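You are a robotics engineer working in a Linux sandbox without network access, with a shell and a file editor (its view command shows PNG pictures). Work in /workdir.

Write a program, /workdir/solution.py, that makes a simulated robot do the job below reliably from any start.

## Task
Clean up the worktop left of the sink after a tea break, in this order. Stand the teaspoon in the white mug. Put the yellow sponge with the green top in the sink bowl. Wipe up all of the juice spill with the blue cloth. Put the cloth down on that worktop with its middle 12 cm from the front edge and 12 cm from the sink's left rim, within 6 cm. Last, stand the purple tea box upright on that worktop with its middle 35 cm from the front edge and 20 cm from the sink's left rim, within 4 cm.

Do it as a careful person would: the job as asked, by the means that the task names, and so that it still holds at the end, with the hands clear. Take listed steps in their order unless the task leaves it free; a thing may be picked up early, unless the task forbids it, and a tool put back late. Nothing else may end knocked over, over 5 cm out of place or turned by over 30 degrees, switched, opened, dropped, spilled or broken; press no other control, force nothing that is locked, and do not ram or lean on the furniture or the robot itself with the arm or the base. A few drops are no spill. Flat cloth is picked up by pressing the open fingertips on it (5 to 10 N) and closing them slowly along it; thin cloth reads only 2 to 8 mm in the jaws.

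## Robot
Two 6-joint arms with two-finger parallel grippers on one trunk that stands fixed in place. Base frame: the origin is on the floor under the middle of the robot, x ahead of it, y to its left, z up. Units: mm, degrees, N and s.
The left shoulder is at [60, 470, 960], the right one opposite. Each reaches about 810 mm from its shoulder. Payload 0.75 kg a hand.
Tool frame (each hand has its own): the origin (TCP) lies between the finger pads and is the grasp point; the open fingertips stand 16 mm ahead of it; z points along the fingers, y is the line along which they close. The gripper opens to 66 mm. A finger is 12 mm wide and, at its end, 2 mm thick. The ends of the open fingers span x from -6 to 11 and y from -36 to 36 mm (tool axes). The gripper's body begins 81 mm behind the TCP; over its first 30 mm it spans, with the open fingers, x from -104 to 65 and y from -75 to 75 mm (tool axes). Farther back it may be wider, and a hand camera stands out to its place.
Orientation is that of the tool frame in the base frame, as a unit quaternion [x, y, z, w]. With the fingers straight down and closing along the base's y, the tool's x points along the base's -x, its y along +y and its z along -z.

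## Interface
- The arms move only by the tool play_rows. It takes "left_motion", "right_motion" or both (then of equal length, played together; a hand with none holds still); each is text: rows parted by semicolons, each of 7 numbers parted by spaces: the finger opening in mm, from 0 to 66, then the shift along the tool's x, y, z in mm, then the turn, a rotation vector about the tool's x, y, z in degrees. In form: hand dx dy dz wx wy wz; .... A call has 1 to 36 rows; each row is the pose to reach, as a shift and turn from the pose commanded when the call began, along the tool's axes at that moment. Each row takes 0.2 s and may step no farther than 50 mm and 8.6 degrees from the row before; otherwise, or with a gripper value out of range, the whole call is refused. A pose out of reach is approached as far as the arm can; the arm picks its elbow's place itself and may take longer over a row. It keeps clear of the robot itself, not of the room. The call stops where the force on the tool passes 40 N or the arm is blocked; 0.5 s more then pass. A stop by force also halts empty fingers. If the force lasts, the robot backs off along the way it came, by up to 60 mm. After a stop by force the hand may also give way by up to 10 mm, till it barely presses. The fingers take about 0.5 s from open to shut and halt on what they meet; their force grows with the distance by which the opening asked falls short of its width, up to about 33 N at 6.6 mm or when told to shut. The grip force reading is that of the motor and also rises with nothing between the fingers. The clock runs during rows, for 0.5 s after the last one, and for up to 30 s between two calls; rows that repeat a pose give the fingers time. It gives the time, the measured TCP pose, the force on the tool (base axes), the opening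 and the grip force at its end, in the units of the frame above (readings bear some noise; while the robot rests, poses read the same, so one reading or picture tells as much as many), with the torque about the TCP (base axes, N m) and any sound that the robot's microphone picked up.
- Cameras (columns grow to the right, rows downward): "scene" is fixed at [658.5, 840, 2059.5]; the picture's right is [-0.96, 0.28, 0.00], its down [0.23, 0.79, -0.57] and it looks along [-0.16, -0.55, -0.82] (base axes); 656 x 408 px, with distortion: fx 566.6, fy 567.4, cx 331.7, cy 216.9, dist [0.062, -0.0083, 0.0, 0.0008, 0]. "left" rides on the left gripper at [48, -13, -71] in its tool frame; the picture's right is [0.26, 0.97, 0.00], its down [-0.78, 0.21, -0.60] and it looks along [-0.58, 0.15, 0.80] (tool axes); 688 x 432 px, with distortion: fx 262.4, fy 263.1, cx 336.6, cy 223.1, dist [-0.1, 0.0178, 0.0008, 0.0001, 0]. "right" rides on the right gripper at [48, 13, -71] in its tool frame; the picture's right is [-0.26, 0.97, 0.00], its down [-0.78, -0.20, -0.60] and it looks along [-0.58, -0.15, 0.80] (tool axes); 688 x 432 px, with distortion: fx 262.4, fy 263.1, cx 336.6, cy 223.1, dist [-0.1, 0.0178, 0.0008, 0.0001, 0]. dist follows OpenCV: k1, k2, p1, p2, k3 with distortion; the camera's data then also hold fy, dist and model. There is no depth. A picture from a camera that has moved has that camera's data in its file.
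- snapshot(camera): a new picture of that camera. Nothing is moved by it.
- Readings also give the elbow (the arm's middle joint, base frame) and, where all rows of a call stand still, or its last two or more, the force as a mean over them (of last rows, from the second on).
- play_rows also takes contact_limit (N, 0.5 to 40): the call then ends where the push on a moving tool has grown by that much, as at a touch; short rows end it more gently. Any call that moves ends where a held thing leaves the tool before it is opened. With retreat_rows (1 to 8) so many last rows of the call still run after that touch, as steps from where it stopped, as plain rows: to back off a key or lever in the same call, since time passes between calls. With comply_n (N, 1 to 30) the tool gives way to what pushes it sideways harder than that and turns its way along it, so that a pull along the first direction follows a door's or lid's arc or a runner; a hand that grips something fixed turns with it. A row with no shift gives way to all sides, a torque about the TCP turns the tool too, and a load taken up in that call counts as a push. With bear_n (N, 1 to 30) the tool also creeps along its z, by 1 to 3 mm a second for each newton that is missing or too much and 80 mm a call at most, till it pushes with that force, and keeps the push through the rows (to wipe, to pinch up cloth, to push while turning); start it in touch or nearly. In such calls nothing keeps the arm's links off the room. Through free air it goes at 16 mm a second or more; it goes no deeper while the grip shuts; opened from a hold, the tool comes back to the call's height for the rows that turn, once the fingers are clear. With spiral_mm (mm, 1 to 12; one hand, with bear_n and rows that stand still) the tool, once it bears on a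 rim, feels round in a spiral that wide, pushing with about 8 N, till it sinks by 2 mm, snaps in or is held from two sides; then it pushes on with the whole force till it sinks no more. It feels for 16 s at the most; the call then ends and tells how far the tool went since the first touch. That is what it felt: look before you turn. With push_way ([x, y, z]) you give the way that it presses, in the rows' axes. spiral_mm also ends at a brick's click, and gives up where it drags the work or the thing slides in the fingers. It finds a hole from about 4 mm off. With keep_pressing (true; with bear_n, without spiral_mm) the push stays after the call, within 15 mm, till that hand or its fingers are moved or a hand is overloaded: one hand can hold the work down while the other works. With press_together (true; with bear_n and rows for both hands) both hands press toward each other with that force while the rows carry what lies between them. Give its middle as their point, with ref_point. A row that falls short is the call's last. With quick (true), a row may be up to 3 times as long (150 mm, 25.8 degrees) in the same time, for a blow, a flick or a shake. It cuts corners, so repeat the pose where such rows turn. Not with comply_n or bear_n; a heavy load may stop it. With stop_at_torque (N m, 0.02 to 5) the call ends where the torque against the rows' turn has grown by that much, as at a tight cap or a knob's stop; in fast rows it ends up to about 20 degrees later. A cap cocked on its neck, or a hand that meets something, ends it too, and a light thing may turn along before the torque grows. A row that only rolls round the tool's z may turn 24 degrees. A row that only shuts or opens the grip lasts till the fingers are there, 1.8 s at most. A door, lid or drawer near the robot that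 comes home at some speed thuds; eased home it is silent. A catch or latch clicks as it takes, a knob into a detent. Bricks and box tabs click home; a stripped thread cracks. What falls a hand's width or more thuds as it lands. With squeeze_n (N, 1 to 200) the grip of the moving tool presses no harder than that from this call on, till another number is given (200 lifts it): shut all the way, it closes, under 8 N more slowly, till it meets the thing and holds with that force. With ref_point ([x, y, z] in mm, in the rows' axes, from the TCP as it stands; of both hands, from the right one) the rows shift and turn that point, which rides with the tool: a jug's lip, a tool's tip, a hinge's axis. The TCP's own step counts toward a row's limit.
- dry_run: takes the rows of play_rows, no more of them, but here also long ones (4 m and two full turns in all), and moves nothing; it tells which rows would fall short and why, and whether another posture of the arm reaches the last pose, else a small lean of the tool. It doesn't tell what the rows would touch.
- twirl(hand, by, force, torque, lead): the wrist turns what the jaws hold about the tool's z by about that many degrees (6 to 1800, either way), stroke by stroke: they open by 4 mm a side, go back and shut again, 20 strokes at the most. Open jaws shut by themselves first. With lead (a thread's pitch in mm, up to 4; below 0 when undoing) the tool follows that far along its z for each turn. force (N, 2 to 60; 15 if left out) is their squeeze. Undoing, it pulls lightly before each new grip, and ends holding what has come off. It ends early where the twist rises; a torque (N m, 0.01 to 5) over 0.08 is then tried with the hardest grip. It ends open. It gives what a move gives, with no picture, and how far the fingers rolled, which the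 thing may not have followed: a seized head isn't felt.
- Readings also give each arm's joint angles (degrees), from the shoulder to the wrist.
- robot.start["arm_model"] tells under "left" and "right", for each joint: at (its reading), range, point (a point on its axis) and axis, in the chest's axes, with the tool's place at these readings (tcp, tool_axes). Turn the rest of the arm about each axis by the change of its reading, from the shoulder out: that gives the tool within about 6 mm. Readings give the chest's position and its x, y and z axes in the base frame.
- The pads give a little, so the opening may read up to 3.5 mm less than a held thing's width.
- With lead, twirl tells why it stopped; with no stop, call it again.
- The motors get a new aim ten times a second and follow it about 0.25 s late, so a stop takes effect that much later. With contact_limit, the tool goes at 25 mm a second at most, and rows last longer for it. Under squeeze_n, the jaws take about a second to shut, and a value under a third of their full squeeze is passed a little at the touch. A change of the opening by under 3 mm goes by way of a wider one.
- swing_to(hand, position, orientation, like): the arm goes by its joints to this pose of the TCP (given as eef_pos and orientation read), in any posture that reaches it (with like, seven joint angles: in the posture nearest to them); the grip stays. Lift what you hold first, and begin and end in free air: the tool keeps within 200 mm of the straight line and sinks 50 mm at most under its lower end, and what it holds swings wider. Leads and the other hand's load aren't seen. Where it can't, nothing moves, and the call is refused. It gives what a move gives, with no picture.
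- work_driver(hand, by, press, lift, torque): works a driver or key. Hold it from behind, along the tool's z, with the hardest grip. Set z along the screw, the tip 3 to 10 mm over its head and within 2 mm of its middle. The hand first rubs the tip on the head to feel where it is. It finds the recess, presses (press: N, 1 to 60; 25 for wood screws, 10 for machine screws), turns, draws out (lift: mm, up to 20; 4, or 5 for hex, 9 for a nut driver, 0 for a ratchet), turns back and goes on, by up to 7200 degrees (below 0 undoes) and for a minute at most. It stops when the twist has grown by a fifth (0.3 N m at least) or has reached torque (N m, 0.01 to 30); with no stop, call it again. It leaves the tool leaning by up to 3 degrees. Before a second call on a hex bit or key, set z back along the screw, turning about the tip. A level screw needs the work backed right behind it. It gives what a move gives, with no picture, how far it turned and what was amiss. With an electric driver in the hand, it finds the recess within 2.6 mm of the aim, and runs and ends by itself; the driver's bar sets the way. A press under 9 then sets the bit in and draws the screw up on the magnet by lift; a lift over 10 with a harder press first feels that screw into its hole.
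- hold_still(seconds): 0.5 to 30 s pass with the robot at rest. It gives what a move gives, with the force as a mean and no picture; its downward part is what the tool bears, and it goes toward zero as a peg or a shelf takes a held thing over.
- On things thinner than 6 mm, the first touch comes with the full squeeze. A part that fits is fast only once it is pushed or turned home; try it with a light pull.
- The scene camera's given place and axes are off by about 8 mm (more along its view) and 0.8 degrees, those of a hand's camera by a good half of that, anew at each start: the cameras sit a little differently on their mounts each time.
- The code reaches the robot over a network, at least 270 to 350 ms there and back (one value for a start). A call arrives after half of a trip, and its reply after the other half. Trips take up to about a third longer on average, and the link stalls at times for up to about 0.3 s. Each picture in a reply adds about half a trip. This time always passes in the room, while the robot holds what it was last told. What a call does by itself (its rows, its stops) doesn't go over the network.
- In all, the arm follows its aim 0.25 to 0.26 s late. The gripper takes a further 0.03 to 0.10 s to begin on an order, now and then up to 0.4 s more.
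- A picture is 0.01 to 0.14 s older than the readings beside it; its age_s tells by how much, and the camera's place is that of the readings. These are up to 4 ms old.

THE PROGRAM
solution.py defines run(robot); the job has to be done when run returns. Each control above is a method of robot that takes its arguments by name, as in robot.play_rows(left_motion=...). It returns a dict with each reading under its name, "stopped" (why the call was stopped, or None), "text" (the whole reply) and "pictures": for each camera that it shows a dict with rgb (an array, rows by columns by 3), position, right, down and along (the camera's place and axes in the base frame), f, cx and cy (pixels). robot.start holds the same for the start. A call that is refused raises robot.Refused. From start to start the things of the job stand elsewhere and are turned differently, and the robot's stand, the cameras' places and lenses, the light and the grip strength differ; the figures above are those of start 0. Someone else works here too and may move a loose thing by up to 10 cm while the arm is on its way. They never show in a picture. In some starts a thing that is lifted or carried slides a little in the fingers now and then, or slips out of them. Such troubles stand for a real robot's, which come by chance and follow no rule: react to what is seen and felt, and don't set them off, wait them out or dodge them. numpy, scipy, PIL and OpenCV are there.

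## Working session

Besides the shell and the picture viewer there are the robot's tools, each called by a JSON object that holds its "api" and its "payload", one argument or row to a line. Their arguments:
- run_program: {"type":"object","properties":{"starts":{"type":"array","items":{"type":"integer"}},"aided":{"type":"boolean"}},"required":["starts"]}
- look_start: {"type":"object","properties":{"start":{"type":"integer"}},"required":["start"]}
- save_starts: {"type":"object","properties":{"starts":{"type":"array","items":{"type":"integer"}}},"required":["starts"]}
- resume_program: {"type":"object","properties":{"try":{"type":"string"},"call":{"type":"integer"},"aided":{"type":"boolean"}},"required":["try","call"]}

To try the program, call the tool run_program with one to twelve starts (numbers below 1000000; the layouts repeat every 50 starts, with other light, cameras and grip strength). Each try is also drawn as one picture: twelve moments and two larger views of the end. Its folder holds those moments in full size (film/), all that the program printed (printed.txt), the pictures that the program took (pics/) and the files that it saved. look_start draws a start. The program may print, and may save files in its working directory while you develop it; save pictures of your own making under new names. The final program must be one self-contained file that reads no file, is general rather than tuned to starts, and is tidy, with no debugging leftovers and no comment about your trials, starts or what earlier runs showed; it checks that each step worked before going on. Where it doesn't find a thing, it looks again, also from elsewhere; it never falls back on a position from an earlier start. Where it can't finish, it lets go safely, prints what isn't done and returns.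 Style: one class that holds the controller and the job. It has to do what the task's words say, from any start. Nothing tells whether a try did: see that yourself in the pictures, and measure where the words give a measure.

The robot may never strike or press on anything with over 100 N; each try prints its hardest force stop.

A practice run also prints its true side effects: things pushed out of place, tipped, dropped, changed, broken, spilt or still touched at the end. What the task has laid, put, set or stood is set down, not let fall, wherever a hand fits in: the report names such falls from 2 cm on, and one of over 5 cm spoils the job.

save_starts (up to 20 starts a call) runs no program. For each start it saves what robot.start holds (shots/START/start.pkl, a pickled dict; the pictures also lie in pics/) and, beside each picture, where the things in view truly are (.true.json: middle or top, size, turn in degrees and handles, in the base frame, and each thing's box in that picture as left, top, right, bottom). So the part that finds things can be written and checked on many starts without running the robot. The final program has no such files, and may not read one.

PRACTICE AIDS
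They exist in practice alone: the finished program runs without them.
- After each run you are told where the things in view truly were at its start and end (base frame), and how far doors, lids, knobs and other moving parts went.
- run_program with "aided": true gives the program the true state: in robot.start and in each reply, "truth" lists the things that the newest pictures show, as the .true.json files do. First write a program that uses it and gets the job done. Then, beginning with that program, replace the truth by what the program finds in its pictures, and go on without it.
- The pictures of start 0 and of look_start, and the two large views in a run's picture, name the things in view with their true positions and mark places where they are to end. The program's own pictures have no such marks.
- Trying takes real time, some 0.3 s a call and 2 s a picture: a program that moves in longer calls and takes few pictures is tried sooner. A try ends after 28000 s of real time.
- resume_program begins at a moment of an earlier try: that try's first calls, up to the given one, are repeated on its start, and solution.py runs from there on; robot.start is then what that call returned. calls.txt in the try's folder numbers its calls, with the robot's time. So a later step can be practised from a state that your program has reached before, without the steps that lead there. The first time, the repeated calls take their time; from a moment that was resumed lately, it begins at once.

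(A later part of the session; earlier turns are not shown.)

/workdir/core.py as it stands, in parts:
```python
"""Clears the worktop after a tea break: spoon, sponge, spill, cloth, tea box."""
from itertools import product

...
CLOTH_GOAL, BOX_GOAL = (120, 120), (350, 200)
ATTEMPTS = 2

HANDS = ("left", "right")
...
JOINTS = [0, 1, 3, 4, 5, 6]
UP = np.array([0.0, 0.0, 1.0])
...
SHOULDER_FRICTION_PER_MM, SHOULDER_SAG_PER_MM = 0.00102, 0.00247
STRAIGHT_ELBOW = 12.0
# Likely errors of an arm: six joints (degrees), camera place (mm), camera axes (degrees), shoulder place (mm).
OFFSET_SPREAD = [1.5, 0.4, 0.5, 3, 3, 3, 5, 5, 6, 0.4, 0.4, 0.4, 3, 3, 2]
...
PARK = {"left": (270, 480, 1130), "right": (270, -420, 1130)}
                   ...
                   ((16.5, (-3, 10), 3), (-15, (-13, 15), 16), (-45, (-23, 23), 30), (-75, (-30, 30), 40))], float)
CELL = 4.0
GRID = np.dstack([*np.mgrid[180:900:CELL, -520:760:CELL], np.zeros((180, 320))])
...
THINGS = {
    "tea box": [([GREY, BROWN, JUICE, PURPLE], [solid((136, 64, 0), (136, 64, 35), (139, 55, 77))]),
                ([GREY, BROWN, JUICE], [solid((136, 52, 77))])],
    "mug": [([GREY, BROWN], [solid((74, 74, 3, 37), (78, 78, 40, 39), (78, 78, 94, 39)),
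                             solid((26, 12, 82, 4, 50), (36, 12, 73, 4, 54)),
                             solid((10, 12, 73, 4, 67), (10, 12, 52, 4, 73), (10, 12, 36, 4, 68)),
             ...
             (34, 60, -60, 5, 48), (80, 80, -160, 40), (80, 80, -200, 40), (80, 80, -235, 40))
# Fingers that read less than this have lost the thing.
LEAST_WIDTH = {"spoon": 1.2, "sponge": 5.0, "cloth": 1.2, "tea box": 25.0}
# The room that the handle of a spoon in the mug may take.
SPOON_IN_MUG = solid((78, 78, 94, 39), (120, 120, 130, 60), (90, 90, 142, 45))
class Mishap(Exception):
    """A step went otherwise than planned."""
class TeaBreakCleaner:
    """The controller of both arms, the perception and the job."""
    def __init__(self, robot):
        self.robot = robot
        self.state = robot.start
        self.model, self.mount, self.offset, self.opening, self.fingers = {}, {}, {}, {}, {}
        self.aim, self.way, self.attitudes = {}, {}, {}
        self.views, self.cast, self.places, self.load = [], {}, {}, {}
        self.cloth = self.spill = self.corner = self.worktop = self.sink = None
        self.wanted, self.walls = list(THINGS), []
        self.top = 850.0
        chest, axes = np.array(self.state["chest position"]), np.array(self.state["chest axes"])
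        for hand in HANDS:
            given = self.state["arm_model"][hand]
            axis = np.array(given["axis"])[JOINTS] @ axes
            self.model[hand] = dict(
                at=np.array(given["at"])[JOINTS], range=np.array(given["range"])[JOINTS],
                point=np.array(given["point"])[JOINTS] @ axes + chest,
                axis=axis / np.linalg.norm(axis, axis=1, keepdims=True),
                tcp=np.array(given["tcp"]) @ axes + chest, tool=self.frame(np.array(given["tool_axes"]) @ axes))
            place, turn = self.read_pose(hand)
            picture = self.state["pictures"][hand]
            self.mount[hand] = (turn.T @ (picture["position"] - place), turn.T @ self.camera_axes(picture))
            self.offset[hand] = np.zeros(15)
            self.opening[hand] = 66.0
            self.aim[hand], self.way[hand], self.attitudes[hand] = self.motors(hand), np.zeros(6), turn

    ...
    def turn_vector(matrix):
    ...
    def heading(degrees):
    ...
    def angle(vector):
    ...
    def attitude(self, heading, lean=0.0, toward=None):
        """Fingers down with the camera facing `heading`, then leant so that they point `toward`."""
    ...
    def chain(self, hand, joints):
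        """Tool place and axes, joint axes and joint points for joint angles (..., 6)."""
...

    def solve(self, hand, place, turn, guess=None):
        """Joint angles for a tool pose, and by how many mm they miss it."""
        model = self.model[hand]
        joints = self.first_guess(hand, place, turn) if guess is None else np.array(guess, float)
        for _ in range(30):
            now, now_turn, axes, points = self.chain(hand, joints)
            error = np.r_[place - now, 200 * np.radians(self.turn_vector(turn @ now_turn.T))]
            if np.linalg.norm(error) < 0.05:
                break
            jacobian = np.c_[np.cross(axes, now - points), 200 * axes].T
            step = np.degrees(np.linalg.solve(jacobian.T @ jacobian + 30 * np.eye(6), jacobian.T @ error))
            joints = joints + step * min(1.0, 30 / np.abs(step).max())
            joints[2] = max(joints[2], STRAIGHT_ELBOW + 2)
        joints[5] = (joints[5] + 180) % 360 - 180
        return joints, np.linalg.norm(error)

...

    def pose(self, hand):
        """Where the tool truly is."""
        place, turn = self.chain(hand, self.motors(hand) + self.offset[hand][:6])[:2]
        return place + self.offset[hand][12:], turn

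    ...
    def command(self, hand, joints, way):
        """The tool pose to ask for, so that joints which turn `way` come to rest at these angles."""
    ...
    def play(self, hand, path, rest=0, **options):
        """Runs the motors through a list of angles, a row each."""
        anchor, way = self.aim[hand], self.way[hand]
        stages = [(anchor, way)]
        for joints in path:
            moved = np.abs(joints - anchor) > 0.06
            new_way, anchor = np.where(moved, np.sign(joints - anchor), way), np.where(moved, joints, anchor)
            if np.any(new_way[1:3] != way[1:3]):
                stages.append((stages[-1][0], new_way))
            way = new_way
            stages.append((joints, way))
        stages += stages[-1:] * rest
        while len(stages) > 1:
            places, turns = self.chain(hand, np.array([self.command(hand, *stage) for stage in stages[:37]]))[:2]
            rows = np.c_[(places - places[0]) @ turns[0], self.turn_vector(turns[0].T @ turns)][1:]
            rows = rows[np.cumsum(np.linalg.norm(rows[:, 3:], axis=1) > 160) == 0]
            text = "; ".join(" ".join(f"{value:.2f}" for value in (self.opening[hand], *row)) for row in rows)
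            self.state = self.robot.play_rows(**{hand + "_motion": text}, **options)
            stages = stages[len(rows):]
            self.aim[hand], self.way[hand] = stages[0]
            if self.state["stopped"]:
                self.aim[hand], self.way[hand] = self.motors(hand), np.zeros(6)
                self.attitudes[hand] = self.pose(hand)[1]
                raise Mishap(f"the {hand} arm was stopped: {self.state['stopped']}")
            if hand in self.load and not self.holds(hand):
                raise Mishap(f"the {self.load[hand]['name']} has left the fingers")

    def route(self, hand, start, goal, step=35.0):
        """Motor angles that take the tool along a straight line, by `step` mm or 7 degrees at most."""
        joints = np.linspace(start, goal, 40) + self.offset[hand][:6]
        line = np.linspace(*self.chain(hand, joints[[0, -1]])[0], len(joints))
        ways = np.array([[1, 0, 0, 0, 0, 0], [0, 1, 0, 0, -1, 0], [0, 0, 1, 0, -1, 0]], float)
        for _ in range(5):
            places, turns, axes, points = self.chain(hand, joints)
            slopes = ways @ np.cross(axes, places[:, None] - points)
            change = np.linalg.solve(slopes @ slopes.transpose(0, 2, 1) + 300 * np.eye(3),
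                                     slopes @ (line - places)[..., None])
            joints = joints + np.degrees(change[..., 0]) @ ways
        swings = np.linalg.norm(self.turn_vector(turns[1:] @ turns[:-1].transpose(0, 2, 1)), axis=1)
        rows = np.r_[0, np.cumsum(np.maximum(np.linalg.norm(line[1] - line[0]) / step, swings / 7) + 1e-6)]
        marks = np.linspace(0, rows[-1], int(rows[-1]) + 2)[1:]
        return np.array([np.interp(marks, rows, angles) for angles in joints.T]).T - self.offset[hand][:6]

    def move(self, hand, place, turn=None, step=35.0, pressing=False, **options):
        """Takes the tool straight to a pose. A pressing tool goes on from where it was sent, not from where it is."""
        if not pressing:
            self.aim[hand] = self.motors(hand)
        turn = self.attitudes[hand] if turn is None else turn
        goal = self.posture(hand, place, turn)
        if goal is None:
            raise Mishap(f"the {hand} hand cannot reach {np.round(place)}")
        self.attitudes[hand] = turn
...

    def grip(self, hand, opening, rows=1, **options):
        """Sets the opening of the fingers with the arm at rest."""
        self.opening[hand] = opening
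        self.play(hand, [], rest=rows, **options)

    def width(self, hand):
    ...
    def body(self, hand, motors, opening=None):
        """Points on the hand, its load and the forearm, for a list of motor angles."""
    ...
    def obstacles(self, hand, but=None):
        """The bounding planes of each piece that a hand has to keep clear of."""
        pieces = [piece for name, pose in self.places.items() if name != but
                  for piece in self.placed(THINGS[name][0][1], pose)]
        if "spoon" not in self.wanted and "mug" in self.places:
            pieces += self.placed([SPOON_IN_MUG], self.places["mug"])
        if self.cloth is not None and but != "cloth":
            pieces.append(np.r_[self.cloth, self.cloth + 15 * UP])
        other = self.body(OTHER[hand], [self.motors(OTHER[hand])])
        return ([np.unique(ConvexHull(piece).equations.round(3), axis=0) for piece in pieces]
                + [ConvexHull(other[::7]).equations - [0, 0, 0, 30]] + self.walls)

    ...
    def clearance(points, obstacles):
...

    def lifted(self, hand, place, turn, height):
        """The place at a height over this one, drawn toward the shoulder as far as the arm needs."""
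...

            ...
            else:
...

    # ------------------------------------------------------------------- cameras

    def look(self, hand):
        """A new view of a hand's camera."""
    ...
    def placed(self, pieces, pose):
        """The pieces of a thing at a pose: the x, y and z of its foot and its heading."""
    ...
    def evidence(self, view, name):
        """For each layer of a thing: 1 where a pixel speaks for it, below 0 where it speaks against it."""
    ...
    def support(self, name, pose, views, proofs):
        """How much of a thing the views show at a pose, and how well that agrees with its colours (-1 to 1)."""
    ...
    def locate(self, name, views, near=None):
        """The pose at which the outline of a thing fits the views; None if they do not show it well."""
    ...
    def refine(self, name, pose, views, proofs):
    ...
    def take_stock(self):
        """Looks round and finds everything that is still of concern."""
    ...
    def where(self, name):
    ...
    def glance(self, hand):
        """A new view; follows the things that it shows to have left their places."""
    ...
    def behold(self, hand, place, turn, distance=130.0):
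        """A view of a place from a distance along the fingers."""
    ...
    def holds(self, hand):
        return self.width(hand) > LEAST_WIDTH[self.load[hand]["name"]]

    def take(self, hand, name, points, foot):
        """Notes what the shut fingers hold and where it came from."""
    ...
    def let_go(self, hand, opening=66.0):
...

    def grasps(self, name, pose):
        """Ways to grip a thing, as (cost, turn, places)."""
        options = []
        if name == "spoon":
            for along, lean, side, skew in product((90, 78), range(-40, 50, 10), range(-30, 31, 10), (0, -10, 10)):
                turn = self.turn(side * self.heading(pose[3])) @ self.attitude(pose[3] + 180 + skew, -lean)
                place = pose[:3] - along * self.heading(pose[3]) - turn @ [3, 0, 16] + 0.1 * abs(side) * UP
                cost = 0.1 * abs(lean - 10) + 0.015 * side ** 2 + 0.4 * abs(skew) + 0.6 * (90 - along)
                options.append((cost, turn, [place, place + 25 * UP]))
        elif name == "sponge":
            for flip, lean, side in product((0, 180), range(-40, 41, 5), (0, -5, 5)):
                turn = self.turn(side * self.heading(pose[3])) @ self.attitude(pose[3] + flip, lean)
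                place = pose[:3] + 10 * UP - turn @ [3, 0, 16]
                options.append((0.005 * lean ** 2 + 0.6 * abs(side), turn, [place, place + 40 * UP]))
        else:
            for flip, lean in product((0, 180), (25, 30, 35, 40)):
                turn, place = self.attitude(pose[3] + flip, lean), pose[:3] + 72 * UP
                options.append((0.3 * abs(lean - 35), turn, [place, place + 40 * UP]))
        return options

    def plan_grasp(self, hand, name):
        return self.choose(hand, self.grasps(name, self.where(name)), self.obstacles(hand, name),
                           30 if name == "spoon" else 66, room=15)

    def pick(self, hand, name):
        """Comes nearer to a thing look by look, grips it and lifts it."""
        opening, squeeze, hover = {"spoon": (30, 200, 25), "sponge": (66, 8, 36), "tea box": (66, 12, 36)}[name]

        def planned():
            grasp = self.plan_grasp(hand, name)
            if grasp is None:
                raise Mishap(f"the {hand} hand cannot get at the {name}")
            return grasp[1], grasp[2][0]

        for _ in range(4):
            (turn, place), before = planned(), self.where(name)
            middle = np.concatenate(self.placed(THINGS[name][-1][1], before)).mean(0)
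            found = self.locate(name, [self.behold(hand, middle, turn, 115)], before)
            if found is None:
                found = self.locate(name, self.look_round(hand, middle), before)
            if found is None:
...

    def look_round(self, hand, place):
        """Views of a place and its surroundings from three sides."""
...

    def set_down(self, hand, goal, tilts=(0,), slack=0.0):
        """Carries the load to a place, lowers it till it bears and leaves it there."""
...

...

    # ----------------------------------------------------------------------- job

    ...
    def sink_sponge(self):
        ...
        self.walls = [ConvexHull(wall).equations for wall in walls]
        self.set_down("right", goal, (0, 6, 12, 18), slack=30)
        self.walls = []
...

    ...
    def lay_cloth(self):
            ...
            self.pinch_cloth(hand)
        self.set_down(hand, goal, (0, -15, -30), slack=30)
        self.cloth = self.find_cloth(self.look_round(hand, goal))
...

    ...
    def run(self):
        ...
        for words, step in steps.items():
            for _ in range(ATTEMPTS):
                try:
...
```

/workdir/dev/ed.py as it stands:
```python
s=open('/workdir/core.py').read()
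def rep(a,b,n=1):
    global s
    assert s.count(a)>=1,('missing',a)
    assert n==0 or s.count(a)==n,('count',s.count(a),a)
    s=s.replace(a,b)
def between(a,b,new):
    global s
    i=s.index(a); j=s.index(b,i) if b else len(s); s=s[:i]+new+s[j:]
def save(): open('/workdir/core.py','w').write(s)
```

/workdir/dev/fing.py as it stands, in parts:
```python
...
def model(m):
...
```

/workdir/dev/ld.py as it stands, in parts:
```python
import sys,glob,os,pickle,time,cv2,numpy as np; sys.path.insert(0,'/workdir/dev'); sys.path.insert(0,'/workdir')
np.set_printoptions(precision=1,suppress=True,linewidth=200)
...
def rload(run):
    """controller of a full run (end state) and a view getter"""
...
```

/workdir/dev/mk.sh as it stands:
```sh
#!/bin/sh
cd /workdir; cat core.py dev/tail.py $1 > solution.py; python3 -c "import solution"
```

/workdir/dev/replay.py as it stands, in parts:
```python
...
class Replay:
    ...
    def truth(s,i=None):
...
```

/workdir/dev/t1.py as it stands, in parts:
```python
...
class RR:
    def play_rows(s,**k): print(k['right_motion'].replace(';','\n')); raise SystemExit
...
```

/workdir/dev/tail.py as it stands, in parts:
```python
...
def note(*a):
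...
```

```bash
cd /workdir && cp core.py dev/core_v2.py && cat > /tmp/e1.py <<'E'
import sys; sys.path.insert(0,'/workdir/dev')
from ed import *
import ed
rep('ATTEMPTS = 2','ATTEMPTS = 3')
rep('''STRAIGHT_ELBOW = 12.0
''','''# The straighter the elbow (degrees), the more of the joints' friction reads as a force on the tool.
LEAST_ELBOW, EASY_ELBOW = 39.0, 52.0
''')
rep('(139, 55, 77)','(139, 56, 77)'); rep('(136, 52, 77)','(137, 54, 77)')
between('# Fingers that read less','# The room that','''# How each thing is gripped: the opening on the way to it, the squeeze, and the least width that it reads.
Grip = namedtuple("Grip", "opening squeeze least")
GRIPS = {"spoon": Grip(28.0, 200, 4.0), "sponge": Grip(66.0, 4, 15.0), "cloth": Grip(66.0, 200, 1.2),
         "tea box": Grip(66.0, 18, 54.0)}
''')
rep('from itertools import product','from collections import namedtuple\nfrom itertools import product')
rep('self.wanted, self.walls = list(THINGS), []','self.wanted, self.walls, self.attempt = list(THINGS), [], 0')
between('    def solve(self','    def pose(self','''    def solve(self, hand, place, turn):
        """The elbow-up joint angles for a tool pose; the arm is stretched toward one that lies too far."""
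        tcp, _, axes, (_, shoulder, elbow, _, wrist, _) = self.model[hand]["upright"]
        upper, fore, tool = np.linalg.norm([elbow - shoulder, wrist - elbow, tcp - wrist], axis=1)
        x, y, z = place - tool * turn[:, 2] - shoulder
        bend = np.arccos(min((x * x + y * y + z * z - upper ** 2 - fore ** 2) / (2 * upper * fore), 1))
        lift = np.arctan2(np.hypot(x, y), z) - np.arctan2(fore * np.sin(bend), upper + fore * np.cos(bend))
        swing, kink = np.arctan2(y, x), np.arcsin((elbow - shoulder)[0] / upper)
        rest = Rotation.from_euler("ZY", [swing, lift + bend]).as_matrix().T @ turn
        joints = [swing, lift - kink, bend + kink, np.arctan2(rest[1, 2], rest[0, 2]),
                  np.arccos(min(rest[2, 2], 1)), np.arctan2(rest[2, 1], -rest[2, 0])]
        return np.degrees(joints) * axes.sum(1).round()

    def posture(self, hand, place, turn, near=None, elbow=LEAST_ELBOW):
        """Motor angles that truly put the tool at a pose, with the wrist as in `near`; None if there are none."""
        joints = self.solve(hand, place - self.offset[hand][12:], turn)
        both = np.array([joints, joints * [1, 1, 1, 1, -1, 1] + [0, 0, 0, 180, 0, 180]]) - self.offset[hand][:6]
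        both = (both + 180) % 360 - 180
        motors = both[int(abs(joints[3]) > 130) if near is None else np.abs(both - near)[:, 3].argmin()]
        low, high = self.model[hand]["range"].T
        inside = np.all(motors > low + 3) and np.all(motors < high - 3) and motors[2] > elbow
        return motors if inside and (near is None or np.abs(motors - near).max() < 180) else None

    def read_pose(self, hand):
        turn = Rotation.from_quat(self.state[hand + "_orientation"]).as_matrix()
        return np.array(self.state[hand + "_eef_pos"]), turn

    def motors(self, hand, pose=None):
        """Motor angles, made finer by the read tool pose."""
        joints = np.array(self.state[hand + "_joint angles"])[JOINTS]
        place, turn = pose or self.read_pose(hand)
        for _ in range(2):
            now, now_turn, axes, points = self.chain(hand, joints)
            error = np.r_[place - now, 200 * np.radians(self.turn_vector(turn @ now_turn.T))]
            slopes = np.c_[np.cross(axes, now - points), 200 * axes]
            joints = joints + np.degrees(np.linalg.solve(slopes @ slopes.T + 100 * np.eye(6), slopes @ error))
        return joints

''')
rep('''            place, turn = self.read_pose(hand)
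            picture''','''            self.model[hand]["upright"] = self.chain(hand, np.zeros(6))
            place, turn = self.read_pose(hand)
            picture''')
between('        stages += stages[-1:] * rest','    def grip(self','''        stages += stages[-1:] * rest
        stops = 0
        while len(stages) > 1:
            places, turns = self.chain(hand, np.array([self.command(hand, *stage) for stage in stages[:37]]))[:2]
            rows = np.c_[(places - places[0]) @ turns[0], self.turn_vector(turns[0].T @ turns)][1:]
            rows = rows[np.cumsum(np.linalg.norm(rows[:, 3:], axis=1) > 160) == 0]
            text = "; ".join(" ".join(f"{value:.2f}" for value in (self.opening[hand], *row)) for row in rows)
            self.state = self.robot.play_rows(**{hand + "_motion": text}, **options)
            stop = self.state["stopped"]
            if stop:
                stops, motors = stops + 1, self.motors(hand)
                reached = np.argmin([np.abs(joints - motors).max() for joints, _ in stages[:len(rows) + 1]])
                stages = [(motors, np.zeros(6))] + stages[reached:]
            else:
                stages = stages[len(rows):]
            self.aim[hand], self.way[hand] = stages[0]
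            # Fingers that sink into something soft, and the friction of a stretched arm, set off stops in vain.
            if stop and (stops > 2 or len(path) and not ("force" in stop and self.aim[hand][2] < EASY_ELBOW)):
                self.attitudes[hand] = self.pose(hand)[1]
                raise Mishap(f"the {hand} arm was stopped: {stop}")
            if hand in self.load and not self.holds(hand):
                self.attitudes[hand] = self.pose(hand)[1]
                raise Mishap(f"the {self.load[hand]['name']} has left the fingers")

    def route(self, hand, start, goal, step=35.0, bow=0.0):
        """Motor angles, `step` mm or 7 degrees apart, that take the tool along a line bowed to its left.

        A load that has about the same tilt at both ends keeps it on the way.
        """
        share = np.linspace(0, 1, 40)[:, None]
        joints = start + share * (goal - start) + self.offset[hand][:6]
        places, turns = self.chain(hand, joints)[:2]
        span, ups = places[-1] - places[0], turns[:, 2]
        line = places[0] + share * span + bow * np.sin(np.pi * share) * self.heading(self.angle(span) + 90)
        if hand in self.load and ups[0] @ ups[-1] > 0.8:
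            ups = ups[0] + share * (ups[-1] - ups[0])
        for _ in range(8):
            places, turns, axes, points = self.chain(hand, joints)
            errors = np.c_[line - places, 200 * np.cross((turns @ ups[..., None])[..., 0], UP)]
            slopes = np.dstack([np.cross(axes, places[:, None] - points), 200 * axes * [1, 1, 0]])
            change = np.linalg.solve(slopes @ slopes.transpose(0, 2, 1) + 900 * np.eye(6), slopes @ errors[..., None])
            joints = joints + np.degrees(change[..., 0])
        swings = np.linalg.norm(self.turn_vector(turns[1:] @ turns[:-1].transpose(0, 2, 1)), axis=1)
        lengths = np.linalg.norm(np.diff(places, axis=0), axis=1)
        rows = np.r_[0, np.cumsum(np.max([lengths / step, swings / 7, np.abs(np.diff(joints[:, 3])) / 8], 0) + 1e-6)]
        marks = np.linspace(0, rows[-1], int(rows[-1]) + 2)[1:]
        return np.array([np.interp(marks, rows, angles) for angles in joints.T]).T - self.offset[hand][:6]

    def move(self, hand, place, turn=None, step=35.0, pressing=False, **options):
        """Takes the tool straight to a pose. A pressing tool goes on from where it was sent, not from where it is."""
        if not pressing:
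            self.aim[hand] = self.motors(hand)
        turn = self.attitudes[hand] if turn is None else turn
        goal = self.posture(hand, place, turn, self.aim[hand], LEAST_ELBOW - 10)
        if goal is None:
            raise Mishap(f"the {hand} hand cannot reach {np.round(place)}")
        self.attitudes[hand] = turn
        self.play(hand, self.route(hand, self.aim[hand], goal, step), **options)

    def settle(self, hand, place):
        """Comes down to a place in two moves, so that the second mends what the soft joints leave of the first."""
        for height in (6, 0):
            self.move(hand, place + height * UP, step=8, rest=1)

    def press(self, hand, place, lowest, lag=4.0):
        """Lowers the tool from the place that it was last sent to, till something holds it back by `lag` mm.

        Gives the place that it is sent to then, or None where it gets to the lowest height unhindered.
        """
        aim, least = np.array(place, float), np.inf
        while True:
            height = self.pose(hand)[0][2]
            least = min(least, height - aim[2])
            if height - aim[2] > least + lag:
                return aim
            if height < lowest + 1:
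                return None
            aim[2] -= 3
            self.move(hand, aim, rest=1, pressing=True)

''')
between('    def lifted(self','    # ------------------------------------------------------------------- cameras','''    def lifted(self, hand, place, turn, height, near=None, elbow=EASY_ELBOW):
        """The place at a height over this one, drawn toward the shoulder as far as the arm needs."""
        for inward in range(0, 300, 6):
            above = np.r_[place[:2], max(height, place[2])] - inward * self.heading(self.bearing(hand, place))
            if self.posture(hand, above, turn, near, elbow) is not None:
                return above
        raise Mishap(f"the {hand} hand cannot get above {np.round(place)}")

    def raised(self, hand, motors, height):
        """The motor angles that take the tool up to a height from these."""
        place, turn = self.chain(hand, motors + self.offset[hand][:6])[:2]
        place = place + self.offset[hand][12:]
        elbow = np.interp(height - place[2], (20, 120), (min(motors[2] - 1, LEAST_ELBOW), EASY_ELBOW))
        return self.posture(hand, self.lifted(hand, place, turn, height, motors, elbow), turn, motors, elbow)

    def rise(self, hand, by, step=15.0):
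        place, turn = self.pose(hand)[0], self.attitudes[hand]
        self.move(hand, self.lifted(hand, place, turn, place[2] + by, self.motors(hand), LEAST_ELBOW - 2), turn, step)

    def travel(self, hand, place, turn, step=35.0, near=None):
        """Takes the tool to a pose, round the things on the way or as far over them as it has to be."""
        ends = self.motors(hand), self.posture(hand, place, turn, near)
        if ends[1] is None:
            raise Mishap(f"the {hand} hand cannot reach {np.round(place)}")
        obstacles, (low, high) = self.obstacles(hand), self.model[hand]["range"].T
        now = self.pose(hand)[0][2]
        heights = np.arange(min(now, place[2]), self.top + 270, 20)
        for height, bow in [*product(heights, (0, 50, -50) if hand in self.load else (0,)), (self.top + 270, 0)]:
            tops = [self.raised(hand, end, height) for end in ends]
            path = np.r_[tops[:1], self.route(hand, *tops, 25, bow)]
            easy = np.all((path > low) & (path < high)) and path[:, 2].min() > min(*path[[0, -1], 2], EASY_ELBOW) - 3
            if easy and self.clearance(self.body(hand, path), obstacles) > 15:
                break
        legs = [self.route(hand, ends[0], tops[0], step)] if height > now else []
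        legs.append(self.route(hand, *tops, step, bow))
        legs += [self.route(hand, tops[1], ends[1], step)] if height > place[2] else []
        self.aim[hand], self.attitudes[hand] = ends[0], turn
        self.play(hand, np.concatenate(legs), rest=1)

    def park(self, hand):
        if np.linalg.norm(self.pose(hand)[0] - PARK[hand]) > 40:
            self.travel(hand, np.array(PARK[hand]), self.attitude(0), step=40)

    def choose(self, hand, options, obstacles, opening=None, room=25.0):
        """Of options (cost, turn, places), the cheapest that is in easy reach and has room; None if there is none.

        Each new attempt at a step weighs them a little differently.
        """
        best, least = None, np.inf
        whims = np.random.default_rng(self.attempt).uniform(0, 1.5 * self.attempt, len(options))
        for cost, index in sorted((option[0] + whim, i) for i, (option, whim) in enumerate(zip(options, whims))):
            if cost >= least:
                break
            _, turn, places = options[index]
            motors = [None]
            for place in places:
                motors.append(self.posture(hand, place, turn, motors[-1]))
                if motors[-1] is None:
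                    break
            else:
                _, _, elbow, twist, bend, roll = np.abs(motors[1:]).T
                cost += (max(EASY_ELBOW - elbow.min(), 0) ** 2 / 30 + max(20 - bend.min(), 0) ** 2 / 30
                         + 0.02 * twist.max() + 0.02 * roll.max() + max(roll.max() - 145, 0) ** 2 / 20)
                if cost < least:
                    free = self.clearance(self.body(hand, motors[1:], opening), obstacles)
                    cost += max(room - free, 0) ** 2 / 8
                    if cost < least and free > -12:
                        best, least = (cost, turn, places), cost
        return best

''')
rep('pieces.append(np.r_[self.cloth, self.cloth + 15 * UP])','pieces.append(np.r_[self.cloth, self.cloth + 20 * UP])')
rep('return self.width(hand) > LEAST_WIDTH[self.load[hand]["name"]]','return self.width(hand) > GRIPS[self.load[hand]["name"]].least')
between('    def grasps(self','    def look_round','''    def grasps(self, name, pose):
        """Ways to grip a thing, as (cost, turn, places)."""
        options, axis = [], self.heading(pose[3])
        if name == "spoon":
            for along, lean, side, skew in product((86, 78), range(-30, 41, 10), range(-35, 36, 5), (0, -10, 10)):
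                turn = self.turn(side * axis) @ self.attitude(pose[3] + 180 + skew, -lean)
                cost = 0.1 * abs(lean - 10) + 0.015 * side ** 2 + 0.4 * abs(skew) + 0.6 * (86 - along)
                options.append((cost, turn, pose[:3] - along * axis - turn @ FINGERTIP + 0.1 * abs(side) * UP))
        elif name == "sponge":
            for flip, lean, along in product((0, 180), range(-40, 41, 5), (0, -12, 12)):
                turn = self.attitude(pose[3] + flip, lean)
                cost = 0.003 * lean ** 2 + 0.2 * abs(along)
                options.append((cost, turn, pose[:3] + along * axis + (5 + 0.05 * abs(lean)) * UP - turn @ FINGERTIP))
        else:
            for flip, lean in product((0, 180), range(20, 60, 4)):
                turn = self.attitude(pose[3] + flip, lean)
                options.append((0.04 * (lean - 48) ** 2, turn, pose[:3] + 58 * UP))
        return [(cost, turn, [place, place + (GRIPS[name].hover + 14) * UP]) for cost, turn, place in options]

    def plan_grasp(self, hand, name):
        options = self.grasps(name, self.where(name))
        return self.choose(hand, options, self.obstacles(hand, name), GRIPS[name].opening, room=15)

    def approach(self, hand, name):
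        """Comes nearer to a thing look by look, till the fingers are just over it; gives the place to grip it."""
        def planned():
            grasp = self.plan_grasp(hand, name)
            if grasp is None:
                raise Mishap(f"the {hand} hand cannot get at the {name}")
            return grasp[1:]

        for _ in range(4):
            before = self.where(name)
            middle = np.concatenate(self.placed(THINGS[name][-1][1], before)).mean(0)
            found = self.locate(name, [self.behold(hand, middle, planned()[0], 115)], before)
            if found is None:
                found = self.locate(name, self.look_round(hand, middle), before)
            if found is None:
                raise Mishap(f"the {name} has left its place")
            self.places[name] = found
            if np.linalg.norm(found[:2] - before[:2]) > 25:
                continue
            turn, (place, above) = planned()
            self.opening[hand] = GRIPS[name].opening
            self.travel(hand, above, turn, 25, self.posture(hand, place, turn))
            self.settle(hand, place + GRIPS[name].hover * UP)
            view = self.glance(hand)
            proofs = [self.evidence(view, name)]
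            closer = self.refine(name, found, [view], proofs)
            shift = self.placed([(place - found[:3]) @ self.turn(found[3] * UP)], closer)[0] - place
            agreement = self.support(name, closer, [view], proofs)[1]
            note(name, 'found', found, 'closer', closer - found, agreement, 'shift', shift @ turn)
            if agreement > 0.5 and np.linalg.norm(shift) < 12 and abs(shift @ turn[:, 1]) < 5:
                return place + 0.5 * (shift @ turn[:, 1]) * turn[:, 1] * [1, 1, 0]
            self.rise(hand, 40)
            self.opening[hand] = 66.0
        raise Mishap(f"the {name} does not stay in its place")

    def pick(self, hand, name):
        """Grips a thing and lifts it a little."""
        place, grip = self.approach(hand, name), GRIPS[name]
        above = place + (grip.hover - 4) * UP
        self.move(hand, above, rest=1)
        if name == "spoon":
            # The handle is flat, so the fingertips shut along the worktop.
            aim = self.press(hand, above, place[2] - 10)
            if aim is not None:
                self.grip(hand, 15.0)
                self.move(hand, aim - 3 * UP, rest=1, pressing=True)
        elif name == "tea box":
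            # The open fingers are barely wider than the box, so they feel their way past its rim.
            for aside in (-2.5, 2.5, -5, 5, 0):
                if self.press(hand, above, above[2] - 14) is None:
                    break
                note('box blocked', self.pose(hand)[0] - above)
                above = place + (grip.hover - 2) * UP + aside * self.attitudes[hand][:, 1]
                self.rise(hand, 22)
                self.settle(hand, above)
            else:
                raise Mishap("the fingers do not get past the rim of the tea box")
        if name != "spoon":
            self.move(hand, np.r_[above[:2], place[2]], step=6, rest=1)
        self.grip(hand, 0.0, 2 if name == "spoon" else 6, squeeze_n=grip.squeeze)
        note(name, 'gripped', (self.pose(hand)[0] - place) @ self.attitudes[hand], self.width(hand))
        pose = self.where(name)
        self.take(hand, name, np.concatenate(self.placed(THINGS[name][0][1], pose)), pose[:3])
        self.rise(hand, 32, step=10)

''')
rep('''# How each thing is gripped: the opening on the way to it, the squeeze, and the least width that it reads.
Grip = namedtuple("Grip", "opening squeeze least")
GRIPS = {"spoon": Grip(28.0, 200, 4.0), "sponge": Grip(66.0, 4, 15.0), "cloth": Grip(66.0, 200, 1.2),
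         "tea box": Grip(66.0, 18, 54.0)}
''','''# How each thing is gripped: the opening on the way to it, how far over the grip the fingers are clear of it,
# the squeeze, and the least width that it reads.
Grip = namedtuple("Grip", "opening hover squeeze least")
GRIPS = {"spoon": Grip(28.0, 20, 200, 4.0), "sponge": Grip(66.0, 35, 4, 15.0), "cloth": Grip(66.0, 20, 200, 1.2),
         "tea box": Grip(66.0, 46, 18, 54.0)}
''')
rep('CELL = 4.0','FINGERTIP = np.array([3.0, 0.0, 16.0])\nCELL = 4.0')
between('    def set_down(self','    # ----------------------------------------------------------------------- job','''    def lower_load(self, hand, goal, tilts=(0,), slack=0.0, along=None):
        """Carries the load to a place, if need be turned to lie `along` a heading, and lowers it till it bears."""
        load, bearing = self.load[hand], self.bearing(hand, goal)
        hover, facing = GRIPS[load["name"]].hover, self.angle(load["turn"][:, 1]) - 90
        shifts = [0 * UP] + [part * slack * self.heading(way) for way in range(0, 360, 45) for part in (0.5, 1)]
        options = []
        for spin, tilt in product(range(-165, 166, 15), tilts):
            turn = (self.turn(tilt * self.heading(bearing - 90)) @ self.turn((bearing + spin - facing) * UP)
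                    @ load["turn"])
            cost = 0.02 * abs(spin) + 0.3 * abs(tilt)
            cost += 0 if along is None else 30 * np.sin(np.radians(bearing + spin - along)) ** 2
            for shift in shifts:
                place = goal + shift - turn @ load["foot"]
                options.append((cost + 0.3 * np.linalg.norm(shift), turn, [place, place + (hover + 14) * UP]))
        choice = self.choose(hand, options, self.obstacles(hand), 66)
        if choice is None:
            raise Mishap(f"there is no room to set the {load['name']} down")
        _, turn, (place, _) = choice
        self.travel(hand, place + 32 * UP, turn, 22, self.posture(hand, place, turn))
        self.move(hand, place + 21 * UP, step=8, rest=1)
        aim = self.press(hand, place + 21 * UP, place[2] - 12)
        note('set down', load['name'], choice[0], place, aim, self.pose(hand)[0], self.width(hand))

    def set_down(self, hand, goal, **choices):
        """Leaves the load at a place and takes the hand away from it."""
        name = self.load[hand]["name"]
        self.lower_load(hand, goal, **choices)
        self.let_go(hand)
        if name == "cloth":
            self.move(hand, self.pose(hand)[0] - 30 * self.attitudes[hand][:, 2] + 10 * UP, step=10)
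        self.rise(hand, GRIPS[name].hover + 14, step=10)

    def recover(self):
        """Puts back what the hands still hold, and raises them."""
        self.state = self.robot.hold_still(seconds=2)
        for hand in HANDS:
            try:
                if hand in self.load and self.holds(hand):
                    self.rise(hand, 25)
                    self.set_down(hand, self.load[hand]["home"], tilts=(0, 10, 20), slack=40)
                self.let_go(hand)
                self.rise(hand, min(self.top + 170 - self.pose(hand)[0][2], 60))
                self.rise(hand, self.top + 170 - self.pose(hand)[0][2])
            except (Mishap, self.robot.Refused) as error:
                print("while clearing the hands:", error)

''')
rep('self.set_down("right", goal, (0, 6, 12, 18), slack=30)','self.set_down("right", goal, tilts=(0, 6, 12, 18), slack=30)')
rep('self.set_down(hand, goal, (0, -15, -30), slack=30)','self.set_down(hand, goal, tilts=(0, -15, -30), slack=30)')
rep('''            for _ in range(ATTEMPTS):''','''            for self.attempt in range(ATTEMPTS):''')
save()
E
python3 /tmp/e1.py; cat > dev/e_sponge.py <<'E'

def experiment(c,r):
    c.take_stock(); c.park('left'); h='right'; rng=np.random.default_rng(int(c.corner[0]*1000))
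    def sp():
        t=r.truth['sponge']; return np.r_[t['centre'],t['top_z']]
    def hooked(): return sp()[3]>886
    g0=c.grasps; ap=c.approach; OUT=[]
    for n in range(16):
        off=[0,-3,3,-1.5][n%4]; sq=[4,8][n//4%2]; tip=[0,6][n//8%2]
        GRIPS['sponge']=Grip(66.0,35-tip,sq,15.0); c.approach=lambda h,nm: ap(h,nm)+off*c.attitudes[h][:,1]
        c.grasps=lambda nm,p:[(a,b,[x+tip*UP for x in d]) for a,b,d in g0(nm,p)]
        c.pick(h,'sponge'); w=c.width(h)
        c.lower_load(h,np.array([400,-5.,850])+rng.uniform(-10,10,3)*[1,1,0],along=50+rng.uniform(-30,30)); c.let_go(h); place,turn=c.pose(h)[0],c.attitudes[h]; s0=sp()
        ax=turn[:,0]*[1,1,0]; ax/=np.linalg.norm(ax)
        c.rise(h,52-tip,10); c.look(h); o='%d off %s sq %d tip %d ln %.0f w %.0f: %s'%(len(LOG),off,sq,tip,np.degrees(np.arcsin(turn[2,0])),w,sp()-s0 if hooked() else 'free')
        for k in rng.permutation(5):
            if not hooked(): break
            low=place+(16-tip)*UP; c.move(h,low,turn,step=8,rest=1)
            if k==0: c.move(h,low+50*ax,step=10); place=place+50*ax*(0)
            if k==1: pass
            if k==2: c.move(h,low,c.turn(40*UP)@turn); c.move(h,low,c.turn(-40*UP)@turn); c.move(h,low,turn)
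            if k==3: c.move(h,low+22*UP); [c.move(h,low+22*UP+a*turn[:,1],step=45) for a in(20,-20,20,-20,0)]
            if k==4: c.move(h,low+22*UP); [c.grip(h,a,1) for a in(30,66,30,66)]
            c.rise(h,place[2]+54-tip-c.pose(h)[0][2],10); c.look(h); o+=' u%d:%s'%(k,'H' if hooked() else 'ok')
        print(o); note(o)
        if hooked(): break
        c.places['sponge']=np.r_[sp()[:2],850,c.angle(ax)]
E
sh dev/mk.sh dev/e_sponge.py; cd dev; python3 - <<'E'
from ld import *
c,r=rload('014_start5'); c2=core.TeaBreakCleaner(r); c.model=c2.model; E=[]
for n,k,x in r.L:
    if n=='play_rows':
        for h in core.HANDS:
            c.state=x; q=c.motors(h); p,R=c.pose(h); m=c.posture(h,p,R,q,20); E.append(np.r_[m-q,c.chain(h,m+c.offset[h][:6])[0]+c.offset[h][12:]-p,c.chain(h,q)[0]-c.read_pose(h)[0]])
np.set_printoptions(precision=2); print(np.abs(E).max(0),np.median(np.abs(E),0))
E
```

```text
[0.02 0.04 0.06 0.29 0.06 0.34 0.23 0.29 0.11 0.04 0.11 0.02] [0.01 0.01 0.01 0.01 0.04 0.04 0.08 0.07 0.03 0.   0.   0.  ]
```

{"api": "run_program", "payload": {
  "starts": [5,17],
  "aided": true
}}

```text
start 5: the program crashed; ended at 88 s after 45 calls; force stops 0; side effects: sponge is still touched; picture: runs/016_start5/film.png
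truly, at the start (base frame, mm): teaspoon middle [498.0, 224.0, 857.0], turned 158.0 degrees; sponge middle [352.0, -32.0, 866.0]; sink bowl top [625.0, -317.0, 712.0], turned -90.0 degrees; blue cloth middle [344.0, -203.0, 856.0], its own corners [[295.0, -90.0, 851.0], [297.0, -108.0, 860.0], [311.0, -93.0, 857.0], [309.0, -98.0, 855.0]], 27% lying open; left worktop top [638.0, 530.0, 850.0], turned -90.0 degrees; tea box middle [332.0, 153.0, 889.0], turned 111.0 degrees; mug middle [429.0, 351.0, 897.0], turned 88.0 degrees
truly, at the end (base frame, mm): teaspoon middle [498.0, 224.0, 857.0], turned 158.0 degrees; mug white top [428.0, 333.0, 857.0], turned 88.0 degrees; sponge middle [353.0, -33.0, 894.0]; sink bowl top [625.0, -317.0, 712.0], turned -90.0 degrees; blue cloth middle [344.0, -203.0, 856.0], its own corners [[295.0, -90.0, 851.0], [297.0, -108.0, 860.0], [311.0, -93.0, 857.0], [309.0, -98.0, 855.0]], 27% lying open; left worktop top [638.0, 530.0, 850.0], turned -90.0 degrees; tea box middle [332.0, 153.0, 889.0], turned 111.0 degrees; mug middle [429.0, 351.0, 897.0], turned 88.0 degrees
CRASH .attitudes[h]; s0=sp()
    ~~~~~~~~~~~~^^^^^^^^^^^^^^^^^^^^^^^^^^^^^^^^^^^^^^^^^^^^^^^^^^^^^^^^^^^^^^^^^^^^^^^^^^^^^^^^^^^^^^
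  File "solution.py", line 943, in lower_load
    raise Mishap(f"there is no room to set the {load['name']} down")
<run_path>.Mishap: there is no room to set the sponge down

Traceback (most recent call last):
  File "solution.py", line 1166, in run
    pickle.dump({k:v for k,v in c.__dict__.items() if k not in('robot','views','state')},open('ctl.pkl','wb'))
    ~~~~~~~~~~~^^^^^^^^^^^^^^^^^^^^^^^^^^^^^^^^^^^^^^^^^^^^^^^^^^^^^^^^^^^^^^^^^^^^^^^^^^^^^^^^^^^^^^^^^^^^^^^
AttributeError: Can't get local object 'experiment.<locals>.<lambda>'

start 17: the program crashed; ended at 182 s after 106 calls; force stops 0; side effects: none; picture: runs/016_start17/film.png
truly, at the start (base frame, mm): teaspoon middle [468.0, 104.0, 857.0], turned -173.0 degrees; sponge middle [389.0, -10.0, 866.0]; sink bowl top [626.0, -317.0, 712.0], turned -90.0 degrees; blue cloth middle [344.0, -203.0, 856.0], its own corners [[295.0, -90.0, 851.0], [297.0, -108.0, 860.0], [311.0, -93.0, 857.0], [309.0, -98.0, 855.0]], 27% lying open; left worktop top [638.0, 530.0, 850.0], turned -90.0 degrees; tea box middle [329.0, 147.0, 889.0], turned -109.0 degrees; mug middle [433.0, 412.0, 897.0], turned 168.0 degrees
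truly, at the end (base frame, mm): teaspoon middle [468.0, 104.0, 857.0], turned -173.0 degrees; sponge middle [390.0, -18.0, 883.0]; sink bowl top [626.0, -317.0, 712.0], turned -90.0 degrees; blue cloth middle [344.0, -203.0, 856.0], its own corners [[295.0, -90.0, 851.0], [297.0, -108.0, 860.0], [311.0, -93.0, 857.0], [309.0, -98.0, 855.0]], 27% lying open; left worktop top [638.0, 530.0, 850.0], turned -90.0 degrees; tea box middle [329.0, 147.0, 889.0], turned -109.0 degrees; mug middle [433.0, 412.0, 897.0], turned 168.0 degrees
60 off 0 sq 4 tip 0 ln -10 w 56: free
77 off -3 sq 4 tip 0 ln -5 w 32: [0. 0. 0. 0.] u2:H u4:H u1:H u3:H u0:H
Traceback (most recent call last):
  File "solution.py", line 1166, in run
    pickle.dump({k:v for k,v in c.__dict__.items() if k not in('robot','views','state')},open('ctl.pkl','wb'))
    ~~~~~~~~~~~^^^^^^^^^^^^^^^^^^^^^^^^^^^^^^^^^^^^^^^^^^^^^^^^^^^^^^^^^^^^^^^^^^^^^^^^^^^^^^^^^^^^^^^^^^^^^^^
AttributeError: Can't get local object 'experiment.<locals>.<lambda>'
```

```bash
cd /workdir && sed -i "s/if k not in('robot','views','state')}/if k not in('robot','views','state') and not callable(v)}/" dev/tail.py && sed -i "s/off=\[0,-3,3,-1.5\]/off=[0,-1.2,1.2,-0.6]/; s/np.array(\[400,-5.,850\])+rng.uniform(-10,10,3)\*\[1,1,0\],/np.array([355,-25.,850])+rng.uniform(-8,8,3)*[1,1,0],slack=30,/; s/        c.pick(h,'sponge'); w=c.width(h)/        c.pick(h,'sponge'); w=c.width(h)\n        if w<35: print('rolled',off,tip); break/" dev/e_sponge.py && sh dev/mk.sh dev/e_sponge.py
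```

```text
(no output)
```

{"api": "run_program", "payload": {
  "starts": [5,17],
  "aided": true
}}

```text
start 5: the program ran to its end; ended at 142 s after 78 calls; force stops 0; side effects: sponge is still touched; picture: runs/017_start5/film.png
truly, at the start (base frame, mm): teaspoon middle [498.0, 224.0, 857.0], turned 158.0 degrees; sponge middle [352.0, -32.0, 866.0]; sink bowl top [625.0, -317.0, 712.0], turned -90.0 degrees; blue cloth middle [344.0, -203.0, 856.0], its own corners [[295.0, -90.0, 851.0], [297.0, -108.0, 860.0], [311.0, -93.0, 857.0], [309.0, -98.0, 855.0]], 27% lying open; left worktop top [638.0, 530.0, 850.0], turned -90.0 degrees; tea box middle [332.0, 153.0, 889.0], turned 111.0 degrees; mug middle [429.0, 351.0, 897.0], turned 88.0 degrees
truly, at the end (base frame, mm): teaspoon middle [498.0, 224.0, 857.0], turned 158.0 degrees; mug white top [428.0, 333.0, 857.0], turned 88.0 degrees; sponge middle [352.0, -13.0, 913.0]; sink bowl top [625.0, -317.0, 712.0], turned -90.0 degrees; blue cloth middle [344.0, -203.0, 856.0], its own corners [[295.0, -90.0, 851.0], [297.0, -108.0, 860.0], [311.0, -93.0, 857.0], [309.0, -98.0, 855.0]], 27% lying open; left worktop top [638.0, 530.0, 850.0], turned -90.0 degrees; tea box middle [332.0, 153.0, 889.0], turned 111.0 degrees; mug middle [429.0, 351.0, 897.0], turned 88.0 degrees
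61 off 0 sq 4 tip 0 ln -0 w 54: [ 3. -2.  6. 13.] u4:ok
rolled -1.2 0

start 17: the program ran to its end; ended at 177 s after 100 calls; force stops 0; side effects: sponge is still touched; picture: runs/017_start17/film.png
truly, at the start (base frame, mm): teaspoon middle [468.0, 104.0, 857.0], turned -173.0 degrees; sponge middle [389.0, -10.0, 866.0]; sink bowl top [626.0, -317.0, 712.0], turned -90.0 degrees; blue cloth middle [344.0, -203.0, 856.0], its own corners [[295.0, -90.0, 851.0], [297.0, -108.0, 860.0], [311.0, -93.0, 857.0], [309.0, -98.0, 855.0]], 27% lying open; left worktop top [638.0, 530.0, 850.0], turned -90.0 degrees; tea box middle [329.0, 147.0, 889.0], turned -109.0 degrees; mug middle [433.0, 412.0, 897.0], turned 168.0 degrees
truly, at the end (base frame, mm): teaspoon middle [468.0, 104.0, 857.0], turned -173.0 degrees; sponge middle [350.0, -10.0, 914.0]; sink bowl top [626.0, -317.0, 712.0], turned -90.0 degrees; blue cloth middle [344.0, -203.0, 856.0], its own corners [[295.0, -90.0, 851.0], [297.0, -108.0, 860.0], [311.0, -93.0, 857.0], [309.0, -98.0, 855.0]], 27% lying open; left worktop top [638.0, 530.0, 850.0], turned -90.0 degrees; tea box middle [329.0, 147.0, 889.0], turned -109.0 degrees; mug middle [433.0, 412.0, 897.0], turned 168.0 degrees
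61 off 0 sq 4 tip 0 ln -10 w 56: free
85 off -1.2 sq 4 tip 0 ln -0 w 57: [ 5. -3. 10. 20.] u2:ok
rolled 1.2 0
```

```bash
cd /workdir/dev && cat > sp.py <<'E'
from ld import *
c,r=rload(sys.argv[1]); a,b=int(sys.argv[2]),int(sys.argv[3]); h=sys.argv[4] if len(sys.argv)>4 else 'right'
for i,(n,k,x) in enumerate(r.L[:b+1]):
    if i<a or n!='play_rows': continue
    c.state=x; p,R=c.pose(h); t=r.truth(i)['sponge']; C=(np.array(t['corners'])-p)@R
    print(i,'z %.0f'%p[2],'w',x[h+'_gripper_width'],'ctr',((np.array(t['centre'])-p)@R),'z',t['centre'][2],t['top_z'],'corners y',C[:,1],'z',np.array(t['corners'])[:,2]-850)
E
python3 sp.py 017_start5 38 45; python3 sp.py 017_start5 71 78; python3 sp.py 017_start17 93 100; grep -h sponge ../runs/017*/notes.txt; python3 sn2.py 4 017_start5:41,50-78 017_start17:68,76-100
```

```text
38 z 921 w 65.8 ctr [ 2.5  0.6 55.2] z 866.0 882.0 corners y [-28.7  31.2  29.8 -30.1] z [ 3.  3. 17.  3.]
39 z 911 w 65.8 ctr [ 2.5  2.8 45. ] z 866.0 882.0 corners y [-26.8  33.   32.5 -27.3] z [ 3.  3. 17.  3.]
40 z 906 w 65.8 ctr [ 1.9  3.  39.7] z 866.0 882.0 corners y [-26.4  33.5  32.3 -27.6] z [ 3.  3. 17.  3.]
42 z 903 w 65.8 ctr [ 2.8  2.4 36.6] z 866.0 882.0 corners y [-26.9  32.9  31.7 -28.1] z [ 3.  3. 17.  3.]
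43 z 871 w 65.8 ctr [1.4 3.6 4.8] z 866.0 882.0 corners y [-25.2  34.6  32.6 -27.3] z [ 3.  3. 17. 29.]
44 z 870 w 57.4 ctr [1.9 2.5 3.6] z 866.0 882.0 corners y [-26.5  33.3  32.5 -28.5] z [29. 29.  3. 29.]
45 z 897 w 54.5 ctr [1.7 3.2 4.4] z 893.0 909.0 corners y [-27.3  33.5  32.8 -28. ] z [55. 55. 30. 30.]
71 z 922 w 65.6 ctr [ 2.1  1.1 55.8] z 866.0 882.0 corners y [-28.6  30.8  29.8 -30. ] z [29. 29. 17. 29.]
72 z 912 w 65.6 ctr [-0.3  1.2 45.7] z 866.0 882.0 corners y [-28.8  30.7  30.3 -29.5] z [29. 29. 17. 29.]
73 z 906 w 65.6 ctr [-0.4  3.4 40.2] z 866.0 882.0 corners y [-26.5  33.   32.3 -27.4] z [29. 29. 17. 29.]
75 z 899 w 65.6 ctr [-0.6  3.5 32.9] z 866.0 882.0 corners y [-26.4  33.   32.4 -27.4] z [29. 29. 17. 29.]
76 z 875 w 65.7 ctr [  0.4  16.2 -12.9] z 888.0 922.0 corners y [-3.3 35.3 36.3 -1.4] z [23. 53. 52. 21.]
77 z 870 w 25.7 ctr [  0.8   2.  -12.6] z 883.0 915.0 corners y [-12.8  17.9  16.7 -14. ] z [14. 52. 13. 13.]
78 z 901 w 25.7 ctr [  0.7   2.1 -12.1] z 913.0 945.0 corners y [-12.6  17.5  16.3 -13.4] z [44. 83. 43. 43.]
93 z 921 w 66.0 ctr [ 5.8 -2.6 54.5] z 866.0 882.0 corners y [-33.1  27.6  27.1 -32.7] z [17. 29.  3. 29.]
94 z 909 w 66.0 ctr [ 5.7  0.1 43.2] z 866.0 882.0 corners y [-30.3  30.2  29.8 -30.1] z [17. 29.  3. 29.]
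95 z 907 w 66.0 ctr [ 5.8 -0.2 41.1] z 866.0 882.0 corners y [-30.7  30.   29.4 -30.3] z [17. 29.  3. 29.]
97 z 902 w 66.0 ctr [ 5.6 -1.7 36.1] z 866.0 882.0 corners y [-32.2  28.4  28.  -31.8] z [17. 29.  3. 29.]
98 z 878 w 66.0 ctr [ 6.6 -4.6  4.8] z 873.0 900.0 corners y [-36.4  28.4  26.1 -40.1] z [26. 22. 24. 26.]
99 z 871 w 26.0 ctr [  3.6  -1.1 -12.4] z 883.0 915.0 corners y [-16.8  12.4  14.7 -15.2] z [13. 13. 14. 14.]
100 z 902 w 26.0 ctr [  4.2  -0.9 -12.2] z 914.0 946.0 corners y [-16.6  13.2  14.9 -14.9] z [82. 84. 46. 45.]
41 sponge found [389.4  -7.7 850.  149.5] closer [-0.6  1.   0.  -0.5] 0.99 shift [ 1.   0.5 -0.2]
44 sponge gripped [ 0.  -0.7  2.6] 56.10
57 set down sponge 5.41 [349.2 -15.4 869.2] [349.2 -15.4 860.2] [349.8 -14.  868.9] 53.40
66 sponge found [351.6 -17.8 850.   43. ] closer [-1.1  0.4  0.  -0.5] 0.99 shift [0.5 1.  0. ]
69 sponge gripped [ 0.3 -0.7 -1. ] 57.50
81 set down sponge 4.80 [352.2 -13.6 872. ] [352.2 -13.6 866. ] [351.6 -12.6 871.9] 57.30
96 sponge found [352.6  -9.7 850.   52. ] closer [-1.4 -0.2  0.   0. ] 0.99 shift [1. 1. 0.]
99 sponge gripped [-0.1  1.1  0.4] 26.00
41 sponge found [351.3 -34.6 850.    9. ] closer [ 0.   0.   0.  -0.5] 0.99 shift [ 0. -0.  0.]
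44 sponge gripped [ 0.2 -1.   1.4] 57.40
57 set down sponge 1.15 [357.3 -20.3 869.6] [357.3 -20.3 860.6] [357.2 -19.1 865.8] 54.40
74 sponge found [353.8 -17.3 850.   69.5] closer [-0.6 -0.3  0.   0. ] 0.99 shift [0.5 0.5 0. ]
77 sponge gripped [-0.2  1.8  0.6] 25.70
```

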